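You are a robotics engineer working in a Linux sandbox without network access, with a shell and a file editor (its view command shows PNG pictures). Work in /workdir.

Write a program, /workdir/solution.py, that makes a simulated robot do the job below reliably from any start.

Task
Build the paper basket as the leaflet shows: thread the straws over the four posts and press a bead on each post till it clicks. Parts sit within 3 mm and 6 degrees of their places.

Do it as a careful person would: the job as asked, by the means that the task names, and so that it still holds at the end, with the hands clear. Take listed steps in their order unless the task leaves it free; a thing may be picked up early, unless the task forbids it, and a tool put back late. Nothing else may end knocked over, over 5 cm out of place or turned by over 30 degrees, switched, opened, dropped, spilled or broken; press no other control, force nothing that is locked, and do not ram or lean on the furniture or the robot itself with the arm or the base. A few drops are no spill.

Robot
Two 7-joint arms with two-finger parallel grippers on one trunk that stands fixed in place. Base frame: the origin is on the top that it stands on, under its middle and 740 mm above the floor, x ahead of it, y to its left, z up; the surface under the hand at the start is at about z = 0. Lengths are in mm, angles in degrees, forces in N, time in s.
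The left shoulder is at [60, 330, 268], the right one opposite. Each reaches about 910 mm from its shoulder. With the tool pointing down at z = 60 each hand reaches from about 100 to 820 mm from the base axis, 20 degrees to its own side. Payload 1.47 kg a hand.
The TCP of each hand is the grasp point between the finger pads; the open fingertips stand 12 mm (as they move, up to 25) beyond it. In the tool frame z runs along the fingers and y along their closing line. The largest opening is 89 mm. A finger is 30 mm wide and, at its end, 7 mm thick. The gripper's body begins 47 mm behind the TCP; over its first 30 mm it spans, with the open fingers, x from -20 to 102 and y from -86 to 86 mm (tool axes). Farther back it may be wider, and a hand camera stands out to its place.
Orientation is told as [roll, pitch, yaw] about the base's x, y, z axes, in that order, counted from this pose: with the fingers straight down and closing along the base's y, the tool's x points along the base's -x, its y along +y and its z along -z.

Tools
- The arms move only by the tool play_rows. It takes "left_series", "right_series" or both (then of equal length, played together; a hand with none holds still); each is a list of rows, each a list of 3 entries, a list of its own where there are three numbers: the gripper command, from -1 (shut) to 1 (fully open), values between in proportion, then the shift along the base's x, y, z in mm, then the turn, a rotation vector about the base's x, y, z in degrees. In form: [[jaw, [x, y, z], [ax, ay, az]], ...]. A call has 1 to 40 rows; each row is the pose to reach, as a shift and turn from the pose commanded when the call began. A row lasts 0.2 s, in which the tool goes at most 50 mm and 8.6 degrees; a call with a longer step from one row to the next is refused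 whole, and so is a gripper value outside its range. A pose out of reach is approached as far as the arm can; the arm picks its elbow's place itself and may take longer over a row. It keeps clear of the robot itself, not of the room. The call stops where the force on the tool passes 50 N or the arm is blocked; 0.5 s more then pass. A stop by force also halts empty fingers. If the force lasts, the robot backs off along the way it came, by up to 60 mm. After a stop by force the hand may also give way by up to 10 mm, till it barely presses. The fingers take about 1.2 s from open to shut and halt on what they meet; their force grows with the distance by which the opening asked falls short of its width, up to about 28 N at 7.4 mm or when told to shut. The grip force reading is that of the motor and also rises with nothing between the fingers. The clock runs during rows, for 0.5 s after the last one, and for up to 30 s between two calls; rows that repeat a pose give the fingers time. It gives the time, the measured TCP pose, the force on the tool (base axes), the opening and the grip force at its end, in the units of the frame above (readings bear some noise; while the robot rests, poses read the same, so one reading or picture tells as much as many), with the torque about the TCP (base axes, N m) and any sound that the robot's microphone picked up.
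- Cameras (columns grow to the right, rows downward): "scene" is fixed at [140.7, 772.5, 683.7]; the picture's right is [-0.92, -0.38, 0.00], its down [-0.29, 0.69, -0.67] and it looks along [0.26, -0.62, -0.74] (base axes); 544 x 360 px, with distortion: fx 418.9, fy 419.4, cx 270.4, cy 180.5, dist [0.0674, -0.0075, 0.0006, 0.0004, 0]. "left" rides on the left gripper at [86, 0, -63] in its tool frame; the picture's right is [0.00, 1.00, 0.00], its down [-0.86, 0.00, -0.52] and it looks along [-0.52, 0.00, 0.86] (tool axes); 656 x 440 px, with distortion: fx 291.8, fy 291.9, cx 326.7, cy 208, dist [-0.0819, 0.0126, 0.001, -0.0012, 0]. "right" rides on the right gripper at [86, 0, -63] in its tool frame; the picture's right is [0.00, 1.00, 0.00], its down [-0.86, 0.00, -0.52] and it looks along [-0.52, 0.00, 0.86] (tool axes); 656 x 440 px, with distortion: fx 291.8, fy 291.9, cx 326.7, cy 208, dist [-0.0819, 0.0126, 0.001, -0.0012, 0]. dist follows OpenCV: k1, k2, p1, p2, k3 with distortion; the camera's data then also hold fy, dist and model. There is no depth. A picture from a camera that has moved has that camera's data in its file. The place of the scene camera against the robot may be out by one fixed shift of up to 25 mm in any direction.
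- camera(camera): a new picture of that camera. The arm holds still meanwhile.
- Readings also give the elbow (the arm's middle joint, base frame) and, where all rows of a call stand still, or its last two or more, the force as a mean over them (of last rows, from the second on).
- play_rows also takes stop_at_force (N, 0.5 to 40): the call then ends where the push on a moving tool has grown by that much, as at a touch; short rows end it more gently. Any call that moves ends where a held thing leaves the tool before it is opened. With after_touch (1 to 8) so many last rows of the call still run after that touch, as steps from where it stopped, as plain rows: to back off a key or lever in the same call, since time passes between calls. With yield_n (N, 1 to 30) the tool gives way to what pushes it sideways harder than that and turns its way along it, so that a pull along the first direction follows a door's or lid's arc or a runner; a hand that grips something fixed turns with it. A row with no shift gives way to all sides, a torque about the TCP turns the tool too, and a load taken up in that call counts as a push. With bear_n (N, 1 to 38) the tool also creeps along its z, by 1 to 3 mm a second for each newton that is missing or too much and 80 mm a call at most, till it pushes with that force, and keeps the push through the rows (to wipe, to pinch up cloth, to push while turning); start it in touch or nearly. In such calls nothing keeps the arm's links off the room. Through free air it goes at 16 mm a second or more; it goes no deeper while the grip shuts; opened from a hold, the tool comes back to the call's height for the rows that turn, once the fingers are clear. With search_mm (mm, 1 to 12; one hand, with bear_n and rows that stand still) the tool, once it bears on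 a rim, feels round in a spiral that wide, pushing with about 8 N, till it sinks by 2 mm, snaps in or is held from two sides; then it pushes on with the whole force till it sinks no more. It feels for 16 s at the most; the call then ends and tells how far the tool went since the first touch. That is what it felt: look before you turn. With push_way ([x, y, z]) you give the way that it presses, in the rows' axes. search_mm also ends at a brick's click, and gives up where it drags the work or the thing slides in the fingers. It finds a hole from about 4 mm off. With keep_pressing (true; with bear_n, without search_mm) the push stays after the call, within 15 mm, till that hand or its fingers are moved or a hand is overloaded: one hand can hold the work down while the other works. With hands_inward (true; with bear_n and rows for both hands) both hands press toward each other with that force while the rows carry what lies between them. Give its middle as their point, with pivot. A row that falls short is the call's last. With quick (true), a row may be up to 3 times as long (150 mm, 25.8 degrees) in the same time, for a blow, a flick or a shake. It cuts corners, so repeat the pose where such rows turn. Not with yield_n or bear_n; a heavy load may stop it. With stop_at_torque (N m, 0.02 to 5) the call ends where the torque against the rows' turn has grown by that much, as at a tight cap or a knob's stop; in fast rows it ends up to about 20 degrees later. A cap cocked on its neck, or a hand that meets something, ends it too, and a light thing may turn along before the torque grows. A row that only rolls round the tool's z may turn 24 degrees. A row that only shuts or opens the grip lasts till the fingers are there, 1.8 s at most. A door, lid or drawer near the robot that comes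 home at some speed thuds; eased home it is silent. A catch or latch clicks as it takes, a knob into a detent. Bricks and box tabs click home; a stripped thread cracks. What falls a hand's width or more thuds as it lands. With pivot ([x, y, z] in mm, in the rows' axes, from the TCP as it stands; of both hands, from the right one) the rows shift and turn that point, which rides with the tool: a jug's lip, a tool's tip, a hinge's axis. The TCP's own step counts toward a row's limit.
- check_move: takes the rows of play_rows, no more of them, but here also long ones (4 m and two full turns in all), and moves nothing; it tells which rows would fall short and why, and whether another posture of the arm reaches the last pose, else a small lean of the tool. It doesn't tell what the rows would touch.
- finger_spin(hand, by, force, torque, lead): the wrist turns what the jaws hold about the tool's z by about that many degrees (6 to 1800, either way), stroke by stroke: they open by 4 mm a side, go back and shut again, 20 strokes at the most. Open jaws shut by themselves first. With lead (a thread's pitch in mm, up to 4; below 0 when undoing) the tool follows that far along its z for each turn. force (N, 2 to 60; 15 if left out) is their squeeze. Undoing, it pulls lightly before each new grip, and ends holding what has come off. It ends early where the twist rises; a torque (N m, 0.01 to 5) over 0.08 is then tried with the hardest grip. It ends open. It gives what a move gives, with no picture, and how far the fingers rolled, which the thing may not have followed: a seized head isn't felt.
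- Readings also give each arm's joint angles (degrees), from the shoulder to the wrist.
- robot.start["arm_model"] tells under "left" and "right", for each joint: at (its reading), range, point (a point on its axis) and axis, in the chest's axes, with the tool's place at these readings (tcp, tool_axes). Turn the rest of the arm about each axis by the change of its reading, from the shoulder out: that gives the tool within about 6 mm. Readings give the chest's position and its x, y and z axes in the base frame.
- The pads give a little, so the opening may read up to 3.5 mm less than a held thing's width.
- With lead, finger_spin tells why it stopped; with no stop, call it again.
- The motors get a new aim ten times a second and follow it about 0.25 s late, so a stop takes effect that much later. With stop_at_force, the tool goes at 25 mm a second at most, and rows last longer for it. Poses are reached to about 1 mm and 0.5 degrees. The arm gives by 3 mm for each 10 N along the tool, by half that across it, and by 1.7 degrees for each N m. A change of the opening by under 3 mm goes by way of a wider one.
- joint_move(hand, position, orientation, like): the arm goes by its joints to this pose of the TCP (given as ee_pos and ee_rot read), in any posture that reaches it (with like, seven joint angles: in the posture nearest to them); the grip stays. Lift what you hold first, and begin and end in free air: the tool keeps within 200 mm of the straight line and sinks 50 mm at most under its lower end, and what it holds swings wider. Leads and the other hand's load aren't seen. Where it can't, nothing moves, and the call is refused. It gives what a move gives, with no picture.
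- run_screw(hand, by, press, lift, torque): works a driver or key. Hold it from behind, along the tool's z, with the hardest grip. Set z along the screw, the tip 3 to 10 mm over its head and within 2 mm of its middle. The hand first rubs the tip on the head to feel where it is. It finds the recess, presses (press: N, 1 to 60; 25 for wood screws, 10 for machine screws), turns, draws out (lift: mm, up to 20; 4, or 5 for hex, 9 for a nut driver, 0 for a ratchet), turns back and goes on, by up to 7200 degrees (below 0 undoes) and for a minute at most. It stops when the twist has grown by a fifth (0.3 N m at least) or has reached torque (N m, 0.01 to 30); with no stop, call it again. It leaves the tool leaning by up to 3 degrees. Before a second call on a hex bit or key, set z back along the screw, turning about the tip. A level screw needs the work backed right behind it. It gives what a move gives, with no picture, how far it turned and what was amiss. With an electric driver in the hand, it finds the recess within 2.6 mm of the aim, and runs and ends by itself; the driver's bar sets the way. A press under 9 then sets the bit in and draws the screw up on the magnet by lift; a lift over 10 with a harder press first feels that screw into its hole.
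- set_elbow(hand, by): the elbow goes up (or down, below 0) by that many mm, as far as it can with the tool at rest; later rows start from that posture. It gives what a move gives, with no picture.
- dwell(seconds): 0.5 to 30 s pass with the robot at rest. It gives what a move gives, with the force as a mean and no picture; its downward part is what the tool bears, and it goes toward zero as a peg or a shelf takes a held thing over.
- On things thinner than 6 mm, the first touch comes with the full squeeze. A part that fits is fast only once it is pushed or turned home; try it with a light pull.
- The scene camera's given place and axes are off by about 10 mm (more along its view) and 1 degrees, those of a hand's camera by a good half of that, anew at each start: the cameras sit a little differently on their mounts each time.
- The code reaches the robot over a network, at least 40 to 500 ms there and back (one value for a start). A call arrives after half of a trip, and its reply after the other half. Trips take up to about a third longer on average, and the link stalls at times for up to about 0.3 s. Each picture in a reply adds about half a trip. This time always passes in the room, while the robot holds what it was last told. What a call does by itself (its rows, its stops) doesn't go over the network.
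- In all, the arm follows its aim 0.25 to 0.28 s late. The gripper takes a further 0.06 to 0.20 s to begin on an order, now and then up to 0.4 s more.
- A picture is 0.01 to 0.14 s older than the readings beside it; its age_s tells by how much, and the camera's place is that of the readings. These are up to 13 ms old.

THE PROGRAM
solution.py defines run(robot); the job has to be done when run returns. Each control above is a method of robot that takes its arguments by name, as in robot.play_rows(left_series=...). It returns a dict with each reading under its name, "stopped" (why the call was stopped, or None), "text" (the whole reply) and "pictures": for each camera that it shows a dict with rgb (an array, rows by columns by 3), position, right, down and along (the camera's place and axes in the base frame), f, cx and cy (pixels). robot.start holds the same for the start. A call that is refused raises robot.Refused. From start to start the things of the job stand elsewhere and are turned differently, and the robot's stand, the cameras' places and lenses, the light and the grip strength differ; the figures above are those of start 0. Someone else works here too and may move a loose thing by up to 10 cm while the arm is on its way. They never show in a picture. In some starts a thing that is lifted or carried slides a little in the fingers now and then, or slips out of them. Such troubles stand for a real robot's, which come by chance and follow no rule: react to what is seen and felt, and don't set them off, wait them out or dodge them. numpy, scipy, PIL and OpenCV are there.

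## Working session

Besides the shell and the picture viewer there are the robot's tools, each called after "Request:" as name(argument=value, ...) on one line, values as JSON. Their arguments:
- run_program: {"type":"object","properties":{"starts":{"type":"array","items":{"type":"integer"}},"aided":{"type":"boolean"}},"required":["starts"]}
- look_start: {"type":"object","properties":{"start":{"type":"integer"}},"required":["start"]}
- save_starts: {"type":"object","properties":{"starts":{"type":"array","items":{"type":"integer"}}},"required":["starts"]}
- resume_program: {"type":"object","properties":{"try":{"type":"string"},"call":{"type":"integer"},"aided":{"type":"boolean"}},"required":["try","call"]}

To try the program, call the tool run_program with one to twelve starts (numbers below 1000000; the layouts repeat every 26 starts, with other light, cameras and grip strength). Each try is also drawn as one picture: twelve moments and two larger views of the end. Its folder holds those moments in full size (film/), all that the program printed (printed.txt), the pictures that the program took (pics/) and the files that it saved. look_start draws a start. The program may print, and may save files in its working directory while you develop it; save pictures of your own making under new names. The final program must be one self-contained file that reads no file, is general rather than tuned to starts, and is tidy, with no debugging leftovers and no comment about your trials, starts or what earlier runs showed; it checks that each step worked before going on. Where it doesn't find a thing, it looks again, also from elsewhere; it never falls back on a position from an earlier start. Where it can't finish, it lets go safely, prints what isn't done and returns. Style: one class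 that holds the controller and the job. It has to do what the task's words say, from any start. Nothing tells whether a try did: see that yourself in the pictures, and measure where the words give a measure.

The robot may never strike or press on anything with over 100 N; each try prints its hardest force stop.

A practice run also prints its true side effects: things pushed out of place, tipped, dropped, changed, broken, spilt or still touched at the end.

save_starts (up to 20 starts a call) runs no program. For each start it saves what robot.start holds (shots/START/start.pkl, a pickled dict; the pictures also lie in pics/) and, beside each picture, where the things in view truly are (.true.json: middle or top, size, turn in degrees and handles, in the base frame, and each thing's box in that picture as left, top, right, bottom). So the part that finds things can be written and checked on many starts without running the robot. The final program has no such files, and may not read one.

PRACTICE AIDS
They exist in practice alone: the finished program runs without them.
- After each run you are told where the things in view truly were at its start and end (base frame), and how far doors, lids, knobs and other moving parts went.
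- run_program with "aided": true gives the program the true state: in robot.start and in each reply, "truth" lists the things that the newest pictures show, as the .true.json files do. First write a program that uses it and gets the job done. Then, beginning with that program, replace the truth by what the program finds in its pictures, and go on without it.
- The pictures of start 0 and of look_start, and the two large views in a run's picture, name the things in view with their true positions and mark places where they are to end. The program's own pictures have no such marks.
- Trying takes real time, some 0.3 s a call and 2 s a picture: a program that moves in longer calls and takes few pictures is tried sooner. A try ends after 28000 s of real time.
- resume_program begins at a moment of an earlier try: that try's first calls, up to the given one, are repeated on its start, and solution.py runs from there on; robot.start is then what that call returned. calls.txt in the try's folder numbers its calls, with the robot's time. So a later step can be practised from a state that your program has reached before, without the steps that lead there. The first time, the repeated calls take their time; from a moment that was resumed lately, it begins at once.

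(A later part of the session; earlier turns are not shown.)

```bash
        return view.pose[:3] + view.axes @ (self.mount_place + error[:3]), axes

    def project(self, view, points, error=None):
        """Pixels of points; those that the lens cannot show land far outside the picture."""
        eye, axes = self.camera_pose(view, error)
        seen = (points - eye) @ axes
        x, y = (np.clip(seen[..., i] / np.maximum(seen[..., 2], 1e-3), -2, 2) for i in (0, 1))
        lens = view.lens
        k1, k2, p1, p2, k3 = lens["dist"]
        r = x * x + y * y
        gain = 1 + r * (k1 + r * (k2 + r * k3))
        return np.stack([lens["cx"] + lens["f"] * (x * gain + 2 * p1 * x * y + p2 * (r + 2 * x * x)),
                         lens["cy"] + lens["fy"] * (y * gain + p1 * (r + 2 * y * y) + 2 * p2 * x * y)], axis=-1)

    @staticmethod
    def in_picture(view, pixels, margin=3):
        return ((pixels > margin) & (pixels < np.array(view.labels.shape[::-1]) - margin - 1)).all(axis=-1)

    def look(self):
        picture = self.robot.camera(camera="left")["pictures"]["left"]
        pose = self.measured()
        view = SimpleNamespace(lens=picture, pose=pose, axes=tool_axes(pose), labels=picture["rgb"][..., 0],
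                               hand=hand_boxes(pose, self.reading["left_opening"]))
        floor = np.dstack([self.cells[80:400:5, 120:680:5], np.zeros((64, 112))]).reshape(-1, 3)
        pixels = self.project(view, floor)
        pixels = pixels[self.in_picture(view, pixels) & ~hidden(floor, self.camera_pose(view)[0], view.hand[2:])]
        colours = picture["rgb"][tuple(pixels.astype(int).T[::-1])] if len(pixels) > 200 else picture["rgb"][::4, ::4]
        colours = colours.reshape(-1, 3).astype(np.float32)
        grey = colours[(np.ptp(colours, axis=1) < 0.25 * colours.max(axis=1)) & (colours.min(axis=1) > 45)]
        grey = grey[grey.sum(axis=1) >= np.percentile(grey.sum(axis=1), 30)] if len(grey) else colours
        view.image = picture["rgb"].astype(np.float32) / np.median(grey, axis=0)
        view.labels = colour_labels(view.image)
        return view

    def from_above(self, view, boxes=()):
        """The view's labels on the cells of the map."""
        eye = self.camera_pose(view)[0]
        points = np.dstack([self.cells, np.full(MAP_SIZE, MAP_Z)])
        pixels = self.project(view, points)
        coarse = points[2::4, 2::4]
        covered = hidden(coarse.reshape(-1, 3), eye, view.hand[2:] + list(boxes), 2.5).reshape(coarse.shape[:2])
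        good = self.in_picture(view, pixels) & ~np.kron(covered, np.ones((4, 4), bool))
        good &= np.linalg.norm(self.cells - eye[:2], axis=-1) < 1.45 * eye[2]
        return np.where(good, sample(view.labels, pixels, cv2.INTER_NEAREST), UNKNOWN).astype(np.uint8)

    def chart(self, view):
        """Enter what the view shows of the table in the map."""
        boxes = self.placed_boxes() + self.post_boxes() + ([self.held_box(view.pose)] if self.held else [])
        seen = self.from_above(view, boxes)
        self.map = np.where(seen == UNKNOWN, self.map, seen)
        return seen

    def loose_parts(self, kind, labels=None):
        """Middle and yaw of the parts of one kind that lie on the table."""
        mask = (self.map if labels is None else labels) == LABEL[kind]
        cells = np.column_stack([self.cells[mask], np.full(mask.sum(), PLATE_TOP / 2)])
        mask[mask] = box_distance(cells, self.plate_box()) > 2
        mask = cv2.morphologyEx(mask.astype(np.uint8), cv2.MORPH_OPEN, np.ones((3, 3), np.uint8))
        count, groups, stats, _ = cv2.connectedComponentsWithStats(
            cv2.morphologyEx(mask, cv2.MORPH_CLOSE, np.ones((7, 7), np.uint8)))
        found = []
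        for group in range(1, count):
            area = stats[group, cv2.CC_STAT_AREA]
            if area < 150:
                continue
            cells = self.cells[groups == group]
            if kind != "bead":
                found += straws_in(cells)
            elif 190 < area < 520 and stats[group, 2:4].max() < 31:
                found.append((cells.mean(axis=0), 0.0))
        return found

    def find_edges(self, view, edge, window):
        """For each point of an outline: whether an edge is near, its pixel and the outline's normal."""
        pixels = self.project(view, edge.points)
        along = self.project(view, edge.points + 0.1 * edge.tangents) - pixels
        along /= np.linalg.norm(along, axis=1, keepdims=True) + 1e-12
        out = along[:, ::-1] * [-1, 1]
        out *= np.sign(np.sum((self.project(view, edge.points + 0.1 * edge.normals) - pixels) * out, axis=1))[:, None]
        offsets = np.arange(-window - 1, window + 1.01, 0.5)
        line = pixels[:, None] + offsets[:, None] * out[:, None]
        profile = sum(sample(view.image, line + d * along[:, None]) for d in (-0.7, 0, 0.7)) / 3
        drop = profile[:, :-2] - profile[:, 2:]
        signed = np.einsum("nsc,nc->ns", drop, edge.steps)
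        strength = np.where(edge.steps.any(axis=1)[:, None], signed, np.linalg.norm(drop, axis=2))
        strength = cv2.GaussianBlur(strength.astype(np.float32), (5, 1), 1.0)
        peak = strength[:, 1:-1].argmax(axis=1) + 1
        before, top, after = (strength[np.arange(len(peak)), peak + d] for d in (-1, 0, 1))
        offset = offsets[peak + 1] + 0.25 * (before - after) / np.minimum(before - 2 * top + after, -1e-6)
        floor = np.where(edge.steps.any(axis=1), 0.035, 0.02)
        good = (top > floor) & (top >= before) & (top >= after) & self.in_picture(view, pixels)
        return good, pixels + offset[:, None] * out, out

    def fit(self, views, guess, outline_of, place, windows, prior, mount=False):
        """Fit the numbers that place an outline in the views.

        outline_of(view, numbers) gives the visible outline in the thing's own axes, place(view, numbers)
        these axes and their origin, and prior(numbers) further residuals.  With mount, the last six
        numbers are the camera mount's error.  Gives the numbers and how many points fit, of how many.
        """
        numbers, kept = np.array(guess, float), self.mount_error
        for window in windows:
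            matches, total = [], 0
            if mount:
                self.mount_error = numbers[-6:]
            for view in views:
                own = outline_of(view, numbers)
                origin, axes = place(view, numbers)
                total += len(own.points)
                if len(own.points):
                    edge = outline((origin + own.points @ axes.T, own.tangents @ axes.T, own.normals @ axes.T, own.steps))
                    good, pixels, out = self.find_edges(view, edge, window)
                    matches.append((view, own.points[good], pixels[good], out[good]))
            self.mount_error = kept
            if sum(len(match[1]) for match in matches) < 8:
                return numbers, 0, max(total, 1)

            def misses(n):
                parts = []
                for view, points, pixels, out in matches:
                    origin, axes = place(view, n)
                    shown = self.project(view, origin + points @ axes.T, n[-6:] if mount else None)
                    parts.append(np.sum((shown - pixels) * out, axis=1))
                return np.concatenate(parts)

            scale = max(0.35, window / 8)
            numbers = least_squares(lambda n: np.concatenate([misses(n), scale * prior(n)]), numbers,
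                                    loss="cauchy", f_scale=scale, max_nfev=12, xtol=1e-5, ftol=1e-4).x
        self.last_fit = (matches, misses(numbers))
        return numbers, int(np.sum(np.abs(misses(numbers)) < 0.8)), total

    # ------------------------------------------------------------------ the basket

    @staticmethod
    def straw_place(index):
        """Middle and yaw of the straw with this number, in the base's axes."""
        layer, side = divmod(index, 2)
        yaw = 90.0 * (layer % 2)
        return POST_OFFSET * heading(yaw + 90) * (1 - 2 * side) + UP * (PLATE_TOP + (layer + 0.5) * LAYER_HEIGHT), yaw

    @staticmethod
    def post_place(index):
        return POST_OFFSET * np.sqrt(2) * heading(45 + 90 * index)

    def on_base(self, point, base=None):
        x, y, yaw = self.base if base is None else base[:3]
        return np.array([x, y, 0]) + turn(yaw) @ point

    def plate_box(self):
        return self.on_base(UP * PLATE_TOP / 2), turn(self.base[2]), np.array([PLATE_HALF, PLATE_HALF, PLATE_TOP / 2])

    def post_boxes(self):
        half = np.array([POST_RADIUS, POST_RADIUS, POST_TOP / 2])
        return [(self.on_base(self.post_place(i) + UP * half[2]), np.eye(3), half) for i in range(4)]

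    def placed_boxes(self, base=None):
        base = self.base if base is None else base
        return [(self.on_base(middle, base), turn(base[2] + yaw), half) for middle, yaw, half in self.placed]

    def held_box(self, pose):
        axes = tool_axes(pose)
        return pose[:3] + axes @ self.held.middle, axes @ self.held.axes, self.held.half + 1

    def base_outline(self, view, base):
        """The plate's upper edges and the flanks of the posts, as far as the view shows them."""
        origin, axes = self.on_base(np.zeros(3), base), turn(base[2])
        eye = self.camera_pose(view)[0]
        pieces = []
        for i in range(4):
            out, along = heading(90 * i), heading(90 * i + 90)
            points = out * PLATE_HALF + UP * PLATE_TOP + np.linspace(-62, 62, 32)[:, None] * along
            pieces.append((points, along, out, (-1, 0, 1)))
            side = np.cross(UP, self.post_place(i) - (eye - origin) @ axes)
            side /= np.linalg.norm(side)
            heights = np.concatenate([np.arange(12, 52, 4), np.arange(52, 69.1, 1.25)])[:, None] * UP
            pieces += [(self.post_place(i) + heights + s * POST_RADIUS * side, UP, s * side, (1, 0, -1)) for s in (-1, 1)]
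        edge = outline(*pieces)
        points = origin + edge.points @ axes.T
        boxes = view.hand[2:] + self.placed_boxes(base) + ([self.held_box(view.pose)] if self.held else [])
        shown = self.in_picture(view, self.project(view, points)) & ~hidden(points, eye, boxes)
        return outline(tuple(a[shown] for a in vars(edge).values()))

    def place_base(self, view, base):
        return self.on_base(np.zeros(3), base), turn(base[2])

    def spot_base(self, view):
        """The base's rough pose, from the plate's colour."""
        seen = self.from_above(view)
        score = ((seen == PLATE) - 1.5 * (seen == TABLE)).astype(np.float32)[::2, ::2]
        grid = np.abs(np.stack(np.indices((101, 101)), axis=-1) * 2.0 - 100 @ np.eye(1) if False else 0)
        offsets = (np.stack(np.indices((101, 101)), axis=-1) - 50) * 2.0
        middle = -90.0 if self.base is None else self.base[2]
        best = (-np.inf, None)
        for yaw in np.arange(middle - 45, middle + 45, 3):
            reach = np.abs(offsets @ turn(yaw)[:2, :2]).max(axis=-1)
            match = cv2.filter2D(score, -1, (reach < PLATE_HALF).astype(np.float32), borderType=cv2.BORDER_CONSTANT)
            if match.max() > best[0]:
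                i, j = np.unravel_index(match.argmax(), match.shape)
                best = (match.max(), np.array([*self.cells[2 * i, 2 * j], yaw]))
        return best[1] if best[0] > 500 else None

    def locate_base(self, view):
        """Measure the base in the view, looking for it anew if it is not where it was."""
        for windows in ((4, 2.5), (12, 6, 3, 2.5)):
            guess = self.base if len(windows) == 2 else self.spot_base(view)
            if guess is not None:
                base, good, total = self.fit([view], guess, self.base_outline, self.place_base, windows,
                                             lambda b: (b - guess) / 50)
                print("  base", base.round(2), good, total)
                if good > max(30, 0.55 * total):
                    self.base = base
                    return True
        return False

    def calibrate(self):
        """Find the base and, from views all round it, the error of the camera's mount."""
        self.base = None
        for point in ((340, 260), (300, 420), (300, 100)):
            self.travel(hand_pose((*point, 230), -90))
            views = [self.look()]
            self.base = self.spot_base(views[0])
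            if self.base is not None:
                break
        else:
            return False
        radius, bearing = polar(self.base)
        middle = COLUMN + max(radius, 240) * heading(bearing)[:2]
        for z, yaw, lean in ((125, -80, 0), (190, -180, 15), (125, -280, 0)):
            self.travel(hand_pose((*middle, z), bearing + yaw, lean))
            views.append(self.look())
        guess = np.concatenate([self.base, np.zeros(6)])
        numbers, good, total = self.fit(views, guess, self.base_outline, self.place_base, (26, 16, 8, 4, 2.5),
                                        lambda n: (n - guess) / [50, 50, 50, 8, 8, 8, 1, 1, 1], mount=True)
        print("calibration", numbers.round(2), good, total)
        if good < 0.7 * total:
            return False
        self.base, self.mount_error = numbers[:3], numbers[3:]
        for view in views:
            self.chart(view)
        return True

    def survey(self, yaw):
        for y in (430, 90):
            self.travel(hand_pose((290, y, 220), yaw))
            view = self.look()
            self.locate_base(view)
            self.chart(view)

    # ------------------------------------------------------------------ picking up

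    def obstacles(self, near, own):
        """Points on everything round a place, other than the box that is to be gripped."""
        mask = (self.map > TABLE) & (np.linalg.norm(self.cells - near[:2], axis=-1) < 150)
        mask = cv2.morphologyEx(mask.astype(np.uint8), cv2.MORPH_OPEN, np.ones((3, 3), np.uint8)) > 0
        mask[::2] = mask[:, ::2] = False
        low = np.column_stack([self.cells[mask], np.full(mask.sum(), 11.0)])
        low = low[(box_distance(low, own) > 4) & (box_distance(low, self.plate_box()) > 4)]
        points = [low]
        for middle, axes, half in [self.plate_box()] + self.post_boxes() + self.placed_boxes():
            grid = np.meshgrid(*[np.linspace(-h, h, int(h / 4) + 2) for h in half])
            points.append(middle + np.stack(grid, axis=-1).reshape(-1, 3) @ axes.T)
        return np.concatenate(points)

    @staticmethod
    def clearance(pose, opening, obstacles):
        return min(box_distance(obstacles, box).min() for box in hand_boxes(pose, opening))

    @staticmethod
    def part_box(kind, middle, yaw):
        half = BEAD_HALF if kind == "bead" else STRAW_HALF
        return np.array([*middle[:2], half[2]]), turn(yaw), half

    @staticmethod
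    def grip_pose(middle, yaw, lean, shift):
        """The hand's pose for a grip this far from a part's middle, toward where the hand leans."""
        tip = np.array([*middle[:2], TIP_GAP + FINGER_HALF_WIDTH * np.sin(np.radians(lean))]) + shift * heading(yaw)
        return hand_pose(tip + turn(yaw, lean) @ UP * FINGER_REACH, yaw, lean)

    def grips(self, kind, middle, yaw):
        """Ways to grip a part, the best first; the upright ones at its middle serve for placing it."""
        own = self.part_box(kind, middle, yaw)
        obstacles = self.obstacles(middle, own)
        radius, bearing = polar(middle)
        yaws = bearing - np.arange(30, 331, 15) if kind == "bead" else (yaw, yaw + 180)
        shifts = (0,) if kind == "bead" else (0, 25, -25, 45, -45)
        ways = []
        for hand_yaw in yaws:
            for lean in (0, 20, 35, 50):
                for shift in shifts:
                    pose = self.grip_pose(middle, hand_yaw, lean, shift)
                    wrist = polar(pose[:3] + turn(*pose[3:]) @ UP * 170)[0]
                    twist = abs(wrap(hand_yaw - polar(pose)[1] - 180))
                    if wrist < (UPRIGHT_RADIUS if lean == 0 else 180) or twist > 165:
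                        continue
                    for play in (13, 8):
                        opening = 2 * own[2][1] + play
                        room = self.clearance(pose, opening, obstacles)
                        cost = (6 * max(0, 4 - room) + (13 - play) + 40 * (lean != 0 or shift != 0) + lean / 5
                                + max(0, 220 - wrist) / 3 * (lean != 0) + max(0, twist - 120) / 3
                                + abs(pose[3] - self.aim[3]) / 90 + abs(shift) / 20)
                        ways.append(SimpleNamespace(pose=pose, opening=opening, shift=shift, room=room, cost=cost))
                        if room > 4:
                            break
        return sorted(ways, key=lambda way: way.cost)

    def choose_grip(self, kind, middle, yaw):
        for way in self.grips(kind, middle, yaw)[:25]:
            if self.in_reach(way.pose):
                return way
        return None

    def find(self, kind):
        """Middle and yaw of the handiest part of a kind; the table is searched again if the map has none."""
        for yaw in (None, -90, -270, -180):
            if yaw is not None:
                self.survey(yaw)
            parts = self.loose_parts(kind)
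            if parts:
                return max(parts, key=lambda part: min(polar(part[0])[0], 260) - np.linalg.norm(part[0] - self.base[:2]) / 10)
        raise Trouble(f"no {kind} part is to be seen")

    def pick(self, kind):
        """Try once to grip a part of a kind; gives the grip that holds it, or None."""
        middle, yaw = self.find(kind)
        for _ in range(3):
            way = self.choose_grip(kind, middle, yaw)
            if way is None:
                raise Trouble(f"a {kind} part lies out of reach")
            self.opening = way.opening
            self.travel(at_height(way.pose, SAFE_Z))
            view = self.look()
            self.locate_base(view) if np.linalg.norm(middle - self.base[:2]) < 0 else None
            parts = self.loose_parts(kind, self.chart(view))
            if not parts:
                return None
            expected = middle
            middle, yaw = min(parts, key=lambda part: np.linalg.norm(part[0] - expected))
            print("  seen", kind, middle.round(1), round(yaw, 1), "grip", way.pose.round(1), way.shift, way.opening, round(way.room, 1))
            if np.linalg.norm(middle - expected) < 8:
                break
        else:
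            return None
        hand_yaw = way.pose[3] if kind == "bead" else way.pose[3] + wrap(yaw - way.pose[3], 180)
        way.pose = self.grip_pose(middle, hand_yaw, way.pose[4], way.shift)
        above = at_height(way.pose, way.pose[2] + 20)
        if not (self.move(above, 25.0) and self.move(way.pose, 5.0, stop_at_force=5)):
            self.travel(at_height(self.aim, SAFE_Z))
            return None
        width = self.grip(0.0)
        place, axes, half = self.part_box(kind, middle, hand_yaw)
        pose = self.measured()
        if not 2 * half[1] - 4 < width < 2 * half[1] + 2:
            self.let_go(way.opening)
            return None
        in_hand = (place - pose[:3]) @ tool_axes(pose) * [1, 0, 1]
        self.held = SimpleNamespace(kind=kind, middle=in_hand, axes=tool_axes(pose).T @ axes, half=half, width=width)
        self.map[box_distance(np.dstack([self.cells, np.full(MAP_SIZE, 5.0)]).reshape(-1, 3), (place, axes, half)).reshape(MAP_SIZE) < 5] = TABLE
        return way

    def let_go(self, opening):
        self.grip(opening)
        self.held = None
        self.travel(at_height(self.aim, SAFE_Z))

    def still_held(self):
        return self.reading["left_opening"] > self.held.width - 4

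    def free_spots(self, way):
        """Poses at which to lay the held part down so that it can be gripped upright, the nearest first."""
        kind, start = self.held.kind, self.aim
        room = cv2.distanceTransform((cv2.medianBlur(self.map, 5) == TABLE).astype(np.uint8), cv2.DIST_L2, 3)
        reach = np.linspace(-1, 1, 9)[:, None] * (0 if kind == "bead" else 62)
        spots = []
        for radius in range(int(UPRIGHT_RADIUS) + 20, 340, 15):
            for bearing in range(-80, 65, 5):
                middle = COLUMN + radius * heading(bearing)[:2]
                for swing in (0, -25, 25, -50, 50):
                    yaw = start[3] + swing
                    cells = (middle + reach * heading(yaw)[:2] - MAP_ORIGIN).astype(int)
                    if cells.min() < 30 or (cells >= MAP_SIZE).any() or middle[0] > 400:
                        continue
                    gap = room[tuple(cells.T)].min()
                    if gap > 24 and abs(wrap(yaw - bearing - 180)) < 160:
                        cost = np.linalg.norm(middle - start[:2]) + abs(swing) + 10 * max(0, 34 - gap)
                        spots.append((cost, middle, yaw))
        for _, middle, yaw in sorted(spots, key=lambda spot: spot[0])[:60]:
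            pose = self.grip_pose(middle, yaw, way.pose[4], way.shift)
            if self.clearance(pose, way.opening, self.obstacles(middle, self.part_box(kind, middle, yaw))) > 6:
                yield middle, yaw, pose

    def lay_down(self, way):
        """Put the held part on a free spot of the table."""
        kind = self.held.kind
        for middle, yaw, pose in self.free_spots(way):
            if self.in_reach(pose):
                break
        else:
            raise Trouble("there is no free spot on the table")
        print("  lay down at", middle.round(), round(yaw))
        self.travel(at_height(pose, pose[2] + 20))
        self.feel_down(pose[2] - 1, 3)
        self.let_go(way.opening)
        self.chart(self.look())

    def fetch(self, kind):
        """Come to hold a part of a kind upright at its middle."""
        for _ in range(8):
            way = self.pick(kind)
            if way and way.pose[4] == 0 and way.shift == 0:
                return way
            if way:
                self.lay_down(way)
        raise Trouble(f"no {kind} part could be gripped")

    # ------------------------------------------------------------------ measuring in the fingers

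    @staticmethod
    def place_in_hand(view, numbers):
        """Origin and axes of a held part with this middle (in the tool's axes), pitch and yaw."""
        return view.pose[:3] + view.axes @ numbers[:3], view.axes @ turn(numbers[4], numbers[3]) @ TOOL_DOWN

    @staticmethod
    def straw_outline(view, numbers):
        length, width, height = STRAW_HALF
        ahead, aside = heading(0), heading(90)
        pieces = [circle(np.array([x, 0, height - 0.2]), HOLE_RADIUS, np.arange(0, 360, 15)) for x in (-POST_OFFSET, POST_OFFSET)]
        pieces += [(np.linspace(-length + 3, -24, 14)[:, None] * ahead + s * width * aside, ahead, s * aside, (0, 0, 0))
                   for s in (-1, 1)]
        pieces += [(s * (length * ahead + height * UP) + np.linspace(-2, 2, 4)[:, None] * aside, aside, s * ahead, (0, 0, 0))
                   for s in (-1, 1)]
        return outline(*pieces)

    def measure_straw(self, view):
        guess = np.array([*self.held.middle, 0, 0])
        numbers, good, total = self.fit([view], guess, self.straw_outline, self.place_in_hand, (5, 3, 2),
                                        lambda n: (n - guess) / [10, 1, 3, 3, 1])
        print("  in hand", guess.round(2), numbers.round(2), good, total)
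        return numbers if good > 0.6 * total else None

    def measure_bead(self, view):
        return np.array([*self.held.middle, 0, 0])

    # ------------------------------------------------------------------ the job

    def hand_for(self, place, yaw, numbers):
        """The hand's pose that brings the held part, level, to a place."""
        pose = hand_pose(place, yaw + numbers[4], -numbers[3])
        pose[:3] -= tool_axes(pose) @ numbers[:3]
        return pose

    def easy_yaw(self, point, yaws):
        bearing = polar(point)[1]
        return min((wound(yaw, point) for yaw in yaws),
                   key=lambda yaw: max(abs(yaw - bearing + 180), 115) + abs(yaw - self.aim[3]) / 20)

    def thread(self, index):
        """Try once to thread the held straw; tells whether it is on its posts."""
        middle, own_yaw = self.straw_place(index)
        own_yaw = self.easy_yaw(self.on_base(middle), self.base[2] + own_yaw + np.array([0, 180])) - self.base[2]
        for _ in range(4):
            self.travel(hand_pose((*self.on_base(middle * 0.74)[:2], SAFE_Z), self.base[2] + own_yaw))
            if not self.still_held():
                return False
            view = self.look()
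            numbers = self.measure_straw(view)
            if not self.locate_base(view) or numbers is None:
                raise Trouble("lost")
            seat = self.hand_for(self.on_base(middle), self.base[2] + own_yaw, numbers)
            tips = seat[2] + POST_TOP - middle[2] + STRAW_HALF[2]
            self.move(at_height(seat, tips + 3), 10.0)
            if self.move(at_height(seat, tips - 14), 2.0, stop_at_force=3):
                self.feel_down(seat[2] - 4, 5)
                print("  seated", (self.measured() - seat).round(1))
                if self.measured()[2] < seat[2] + 2:
                    return True
            print("  blocked", (self.measured() - seat).round(1), round(self.measured()[2] - tips, 1))
        return False

    def press(self, index):
        middle = self.post_place(index) + UP * (PLATE_TOP + len(LAYERS) * LAYER_HEIGHT + BEAD_HALF[2])
        own_yaw = self.easy_yaw(self.on_base(middle), self.base[2] + np.array([0, 90, 180, 270])) - self.base[2]
        for _ in range(4):
            self.travel(hand_pose((*self.on_base(middle)[:2], SAFE_Z), self.base[2] + own_yaw))
            if not self.still_held():
                return False
            view = self.look()
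            numbers = self.measure_bead(view)
            if not self.locate_base(view) or numbers is None:
                raise Trouble("lost")
            seat = self.hand_for(self.on_base(middle), self.base[2] + own_yaw, numbers)
            tips = seat[2] + POST_TOP - middle[2] + BEAD_HALF[2]
            self.move(at_height(seat, tips + 3), 10.0)
            for force in (3, 8, 15, 25):
                self.feel_down(seat[2] - 2 - force * 0.3, force, 1.5)
                print("  pressed", force, (self.measured() - seat).round(1))
                if force == 3 and self.measured()[2] > tips - 3:
                    break
            else:
                return True
        return False

    def build(self):
        self.park_right_arm()
        self.opening = 26.0
        if not any(self.calibrate() for _ in range(3)):
            raise Trouble("the base was not found")
        self.survey(-90)
        for kind in LABEL:
            print(kind, [(m.round(1).tolist(), round(y)) for m, y in self.loose_parts(kind)])
        for index in range(2 * len(LAYERS)):
            print("straw", index)
            way = self.fetch(LAYERS[index // 2])
            if not self.thread(index):
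                raise Trouble("not threaded")
            self.let_go(way.opening)
            self.placed.append((*self.straw_place(index), STRAW_HALF))
        for index in range(4):
            print("bead", index)
            way = self.fetch("bead")
            if not self.press(index):
                raise Trouble("not pressed")
            self.let_go(way.opening)
            self.placed.append((self.post_place(index) + UP * (PLATE_TOP + len(LAYERS) * LAYER_HEIGHT + BEAD_HALF[2]), 0, BEAD_HALF))
            self.look()
        self.travel(hand_pose((330, 400, 220), -90))


def run(robot):
    try:
        BasketBuilder(robot).build()
    except Trouble as trouble:
        print("Not done:", trouble)
E
sed -i '/100 @ np.eye(1)/d' main.py
cat > dev/tail.py <<'E'


# ---- development only
import pickle as _pk, traceback as _tb
np.set_printoptions(suppress=True,linewidth=200)
class _Rec:
    def __init__(s,r): s.r=r; s.start=r.start; s.Refused=r.Refused; s.log=[('start',{},s.strip(r.start))]
    @staticmethod
    def strip(rep):
        rep=dict(rep); rep['pictures']={c:{k:v for k,v in p.items() if k!='rgb'} for c,p in rep.get('pictures',{}).items()}; return rep
    def __getattr__(s,n):
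        def f(**kw):
            rep=getattr(s.r,n)(**kw); s.log.append((n,kw,s.strip(rep))); 
            if n=='play_rows' and 'left_series' in kw or n not in('play_rows','camera','check_move'):
                extra=[l[:130] for l in rep['text'].split('\n') if not l.startswith(('left_','right_','chest','clock','left joints','right joints'))]
                print('      .%d t%.0f'%(len(s.log)-1,rep['clock']),rep['left_ee_pos'],rep['left_ee_rot'],'F',rep['left_wrist_force'],'op',rep['left_opening'],{k:v for k,v in kw.items() if 'series' not in k} or '',extra or '')
            elif n=='camera': print('      .%d pic %d'%(len(s.log)-1,sum(e[0]=='camera' for e in s.log)))
            elif n=='check_move' and 'short' in rep['text']: print('      .%d'%(len(s.log)-1),rep['text'][:150])
            return rep
        return f
_run=run
def run(robot):
    rec=_Rec(robot)
    try: _run(rec)
    except Exception: print(_tb.format_exc())
    finally: _pk.dump(rec.log,open('log.pkl','wb'))
E
cat > dev/mk.sh <<'E'
cat /workdir/main.py /workdir/dev/tail.py $@ > /workdir/solution.py
E
sh dev/mk.sh; python3 -c "import solution"; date
```

```text
/dev/vda        252G  1.5G   80G   2% /
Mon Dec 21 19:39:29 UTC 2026
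```

Request:
run_program(starts=[0], aided=true)

```text
start 0: the program ran to its end; ended at 433 s after 323 calls; force stops 0; side effects: none; picture: runs/010_start0/film.png
truly, at the start (base frame, mm): basket base middle [323.0, 231.0, 38.0], turned -97.0 degrees; blue straw middle [316.0, 59.0, 6.0], turned -88.0 degrees; blue straw middle [275.0, 414.0, 6.0], turned -97.0 degrees; black straw middle [354.0, 390.0, 6.0], turned -90.0 degrees; black straw middle [160.0, 154.0, 6.0], turned -66.0 degrees; purple straw middle [190.0, 444.0, 6.0], turned -119.0 degrees; purple straw middle [410.0, 78.0, 6.0], turned -90.0 degrees; black straw middle [253.0, 39.0, 6.0], turned -91.0 degrees; black straw middle [317.0, 411.0, 6.0], turned -89.0 degrees; teal straw middle [391.0, 414.0, 6.0], turned -89.0 degrees; teal straw middle [368.0, 65.0, 6.0], turned -90.0 degrees; wooden bead middle [169.0, 280.0, 8.0], turned -31.0 degrees; wooden bead middle [221.0, 297.0, 8.0], turned 23.0 degrees; wooden bead middle [224.0, 219.0, 8.0], turned 7.0 degrees; wooden bead middle [223.0, 138.0, 8.0], turned -30.0 degrees; leaflet middle [565.0, 289.0, 133.0], turned -100.0 degrees
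truly, at the end (base frame, mm): basket base middle [330.0, 230.0, 38.0], turned -97.0 degrees; blue straw middle [379.0, 224.0, 13.0], turned -97.0 degrees; blue straw middle [281.0, 236.0, 13.0], turned -97.0 degrees; black straw middle [336.0, 279.0, 24.0], turned -7.0 degrees; black straw middle [324.0, 181.0, 46.0], turned -7.0 degrees; purple straw middle [281.0, 236.0, 35.0], turned -97.0 degrees; purple straw middle [380.0, 224.0, 35.0], turned -97.0 degrees; black straw middle [335.0, 279.0, 46.0], turned -7.0 degrees; black straw middle [324.0, 180.0, 24.0], turned -7.0 degrees; teal straw middle [281.0, 235.0, 57.0], turned -97.0 degrees; teal straw middle [380.0, 223.0, 57.0], turned -97.0 degrees; wooden bead middle [158.0, 323.0, 8.0], turned -22.0 degrees; wooden bead middle [385.0, 273.0, 71.0], turned 38.0 degrees; wooden bead middle [224.0, 219.0, 8.0], turned 7.0 degrees; wooden bead middle [373.0, 174.0, 70.0], turned -40.0 degrees; leaflet middle [565.0, 289.0, 133.0], turned -100.0 degrees
ear posture reaches the last 
      .309 left hand would fall short: row 5, 6, 7, 8, 9, 10, 11, 12, 13, 14, 15, 16, 17, 18, 19, 20 (row 5: the arm would meet the robot's body; short by 1.0 mm
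      .310 left hand would fall short: row 5, 6 (row 5: the arm would meet the robot's body; short by 88.0 mm and 0.0 degrees; no clear posture reaches the last 
      .311 left hand would fall short: row 5, 6, 7, 8, 9, 10, 11, 12, 13, 14, 15, 16, 17, 18, 19 (row 5: the arm would meet the robot's body; short by 2.0 mm and
      .312 left hand would fall short: row 5, 6, 7, 8, 9, 10, 11, 12, 13, 14, 15, 16, 17, 18, 19, 20, 21 (row 5: the arm would meet the robot's body; short by 1.
      .313 left hand would fall short: row 4, 5 (row 4: the arm would meet the robot's body; short by 83.0 mm and 0.0 degrees; no clear posture reaches the last 
      .314 left hand would fall short: row 3, 4 (row 3: the arm would meet the robot's body; short by 77.0 mm and 0.0 degrees; no clear posture reaches the last 
      .315 left hand would fall short: row 2, 3 (row 2: the arm would meet the robot's body; short by 23.0 mm and 1.0 degrees; no clear posture reaches the last 
      .316 left hand would fall short: row 5, 6, 7, 8, 9, 10, 11, 12, 13, 14, 15, 16, 17, 18, 19, 20 (row 5: the arm would meet the robot's body; short by 1.0 mm
      .317 left hand would fall short: row 5, 6, 7, 8, 9, 10, 11, 12, 13, 14, 15, 16, 17, 18, 19, 20, 21, 22 (row 5: the arm would meet the robot's body; short b
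      .318 left hand would fall short: row 5, 6, 7, 8, 9, 10, 11, 12, 13, 14, 15, 16, 17, 18, 19, 20, 21 (row 5: the arm would meet the robot's body; short by 1.
      .319 left hand would fall short: row 5, 6, 7, 8, 9, 10, 11, 12, 13, 14, 15, 16, 17, 18, 19, 20, 21, 22 (row 5: the arm would meet the robot's body; short b
      .320 left hand would fall short: row 3, 4 (row 3: the arm would meet the robot's body; short by 28.0 mm and 4.0 degrees; another posture of the arm reaches
      .321 left hand would fall short: row 3, 4 (row 3: the arm would meet the robot's body; short by 28.0 mm and 4.0 degrees; another posture of the arm reaches
      .322 left hand would fall short: row 3, 4 (row 3: the arm would meet the robot's body; short by 68.0 mm and 0.0 degrees; another posture of the arm reaches
      .323 left hand would fall short: row 3, 4 (row 3: the arm would meet the robot's body; short by 68.0 mm and 0.0 degrees; another posture of the arm reaches
Not done: a bead part lies out of reach
```

```bash
cd /workdir; cut -c1-170 runs/010_start0/printed.txt | head -70
```

```text
      .2 t6 [340.0, 260.7, 231.1] [0.0, 0.1, -89.8] F [0.3, 0.6, -0.6] op 25.9  
      .3 pic 1
      .4 t10 [318.9, 231.6, 125.3] [0.1, 0.0, -100.3] F [0.7, 0.6, -0.3] op 25.9  
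      .5 pic 2
      .6 t13 [320.6, 233.9, 190.1] [0.0, 15.0, 159.5] F [-0.3, -0.3, -0.7] op 25.9  
      .7 pic 3
      .8 t17 [319.5, 233.5, 125.2] [-0.1, 0.1, 59.6] F [-0.3, -0.1, 0.4] op 25.9  
      .9 pic 4
calibration [322.78 231.39 -97.34  -0.21   5.17  -1.19  -0.5   -0.36   0.51] 1070 1093
      .10 t25 [289.4, 430.1, 219.5] [0.2, -0.1, -90.1] F [0.9, -0.9, 0.4] op 25.9  
      .11 pic 5
  base [321.46 230.22 -97.27] 191 192
      .12 t28 [288.7, 92.5, 220.0] [0.2, 0.0, -90.2] F [0.1, 0.5, 1.3] op 25.9  
      .13 pic 6
  base [324.35 231.01 -97.31] 122 145
blue [([275.3, 413.2], 82), ([316.1, 58.0], 91)]
black [([160.9, 156.7], 113), ([252.7, 38.5], 88), ([317.4, 409.5], 91), ([354.4, 388.5], 90)]
purple [([189.5, 444.0], 60), ([411.2, 75.5], 90)]
teal [([368.5, 62.5], 90), ([391.7, 411.5], 91)]
bead [([166.8, 278.3], 0), ([222.3, 221.7], 0), ([221.1, 299.1], 0), ([222.8, 138.0], 0)]
straw 0
      .15 t35 [315.2, 57.6, 118.0] [0.2, 0.0, 91.0] F [0.5, 0.0, -0.3] op 25.9  
      .16 pic 7
  seen blue [315.8  60.5] 91.2 grip [ 316.1   58.    27.  -268.8    0.     0. ] 0 26.0 20.1
      .17 t36 [313.7, 59.4, 45.1] [0.2, 0.0, 91.1] F [-1.0, 0.9, 0.3] op 25.9  
      .18 t38 [315.7, 60.7, 27.2] [0.2, 0.0, 91.1] F [-0.5, -0.4, 0.6] op 25.9 {'stop_at_force': 5} 
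      .19 t40 [315.6, 60.7, 27.2] [0.2, 0.0, 91.1] F [0.4, 0.0, -0.6] op 13.0  
      .20 t42 [365.1, 226.6, 117.4] [0.1, 0.1, 82.8] F [1.6, -0.6, -0.2] op 13.0  
      .21 pic 8
  in hand [ 0.23 -0.   21.7   0.    0.  ] [ 2.01 -0.06 20.42  0.19  0.47] 70 84
  base [322.57 231.81 -97.4 ] 173 183
      .22 t44 [375.8, 227.6, 105.2] [-0.2, -0.1, 83.3] F [0.6, -0.2, -0.1] op 13.0  
      .23 t46 [371.4, 227.7, 88.8] [-0.2, -0.1, 83.3] F [0.2, -0.4, -0.3] op 13.0 {'stop_at_force': 3} 
      .24 t50 [371.7, 227.2, 35.3] [-0.2, -0.1, 83.3] F [-0.5, -0.3, 1.3] op 13.0 {'stop_at_force': 5} ["stopped in row 15 (left hand): the force on the tool changed by a
  seated [-0.6 -0.1  1.4  0.2  0.1 -0.2]
      .25 t51 [371.7, 227.3, 35.2] [-0.2, -0.1, 83.3] F [-0.2, 0.2, -0.4] op 25.8  
      .26 t52 [373.0, 229.4, 117.5] [-0.1, -0.1, 83.3] F [0.2, 0.9, -0.4] op 25.8  
straw 1
      .28 t55 [275.6, 412.7, 117.3] [0.2, 0.2, 81.6] F [-0.4, -0.7, 0.0] op 25.8  
      .29 pic 9
  seen blue [274.7 415.6] 81.8 grip [ 275.3  413.2   27.  -278.     0.     0. ] 0 26.0 12.7
      .30 t57 [273.2, 415.9, 46.5] [0.3, 0.1, 81.8] F [0.5, 0.8, 0.0] op 25.8  
      .31 t59 [274.3, 414.9, 29.5] [0.2, 0.0, 81.7] F [0.6, -0.5, 0.0] op 25.8 {'stop_at_force': 5} 
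      .32 t60 [274.3, 415.0, 29.0] [0.1, 0.0, 81.7] F [-1.1, 1.0, 0.9] op 12.9  
      .33 t63 [284.2, 236.4, 117.9] [0.1, 0.1, 82.3] F [-0.5, 0.4, -0.1] op 12.9  
      .34 pic 10
  in hand [-0.67 -0.   23.5   0.    0.  ] [ 0.91 -0.15 22.11 -0.04  0.6 ] 79 84
  base [321.8  230.37 -97.35] 216 216
      .35 t64 [270.8, 237.8, 107.8] [0.0, 0.0, 82.8] F [0.4, 0.1, -0.2] op 12.9  
      .36 t66 [271.5, 237.3, 91.3] [0.1, 0.0, 82.8] F [0.1, -0.9, 0.0] op 12.9 {'stop_at_force': 3} 
      .37 t70 [272.8, 238.1, 36.6] [0.1, 0.1, 82.9] F [-0.2, 0.6, 0.7] op 12.9 {'stop_at_force': 5} ["stopped in row 15 (left hand): the force on the tool changed by as m
  seated [ 0.6  0.4  1.  -0.4  0.1  0.1]
      .38 t72 [272.7, 238.1, 36.5] [0.1, 0.1, 82.9] F [0.9, -0.6, -0.1] op 26.0  
      .39 t73 [275.2, 237.7, 117.7] [0.0, 0.1, 82.9] F [-0.8, 0.2, 0.2] op 26.0  
straw 2
      .41 t75 [348.1, 391.0, 119.5] [0.1, -0.2, 89.1] F [-0.2, -0.7, 0.9] op 26.0  
      .42 pic 11
  seen black [354. 392.] 89.7 grip [ 352.8  391.    27.  -270.9    0.     0. ] 0 26.0 9.0
      .43 t77 [353.4, 391.9, 45.7] [0.2, -0.3, 89.6] F [1.1, -0.5, -0.4] op 26.0  
      .44 t79 [355.1, 391.5, 25.3] [0.1, -0.3, 89.5] F [-0.5, 0.4, -0.1] op 26.0 {'stop_at_force': 5} 
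      .45 t80 [355.2, 391.4, 25.5] [0.1, -0.3, 89.9] F [-0.1, -1.2, -0.5] op 13.5  
      .46 t84 [325.8, 267.5, 119.0] [0.3, 0.2, 172.7] F [-0.1, 0.5, 0.0] op 13.5  
      .47 pic 12
  in hand [-0.51  0.   20.01  0.    0.  ] [ 1.38 -0.12 18.94  0.29  0.57] 67 84
  base [321.79 230.38 -97.73] 161 163
      .48 t86 [326.5, 279.8, 105.6] [0.1, -0.6, 172.7] F [0.5, -0.4, -0.4] op 12.9  
      .49 t88 [326.9, 279.7, 86.9] [0.1, -0.6, 172.7] F [-0.1, -0.7, 0.5] op 12.9 {'stop_at_force': 3} 
      .50 t91 [327.0, 280.1, 44.6] [0.1, -0.5, 172.7] F [0.0, -0.6, 0.6] op 12.9 {'stop_at_force': 5} ["stopped in row 12 (left hand): the force on the tool changed by as
  seated [-0.2  0.1  1.1 -0.1 -0.2  0.1]
      .51 t93 [326.5, 280.0, 44.6] [0.1, -0.5, 173.0] F [-0.5, 1.0, -1.0] op 26.2  
```

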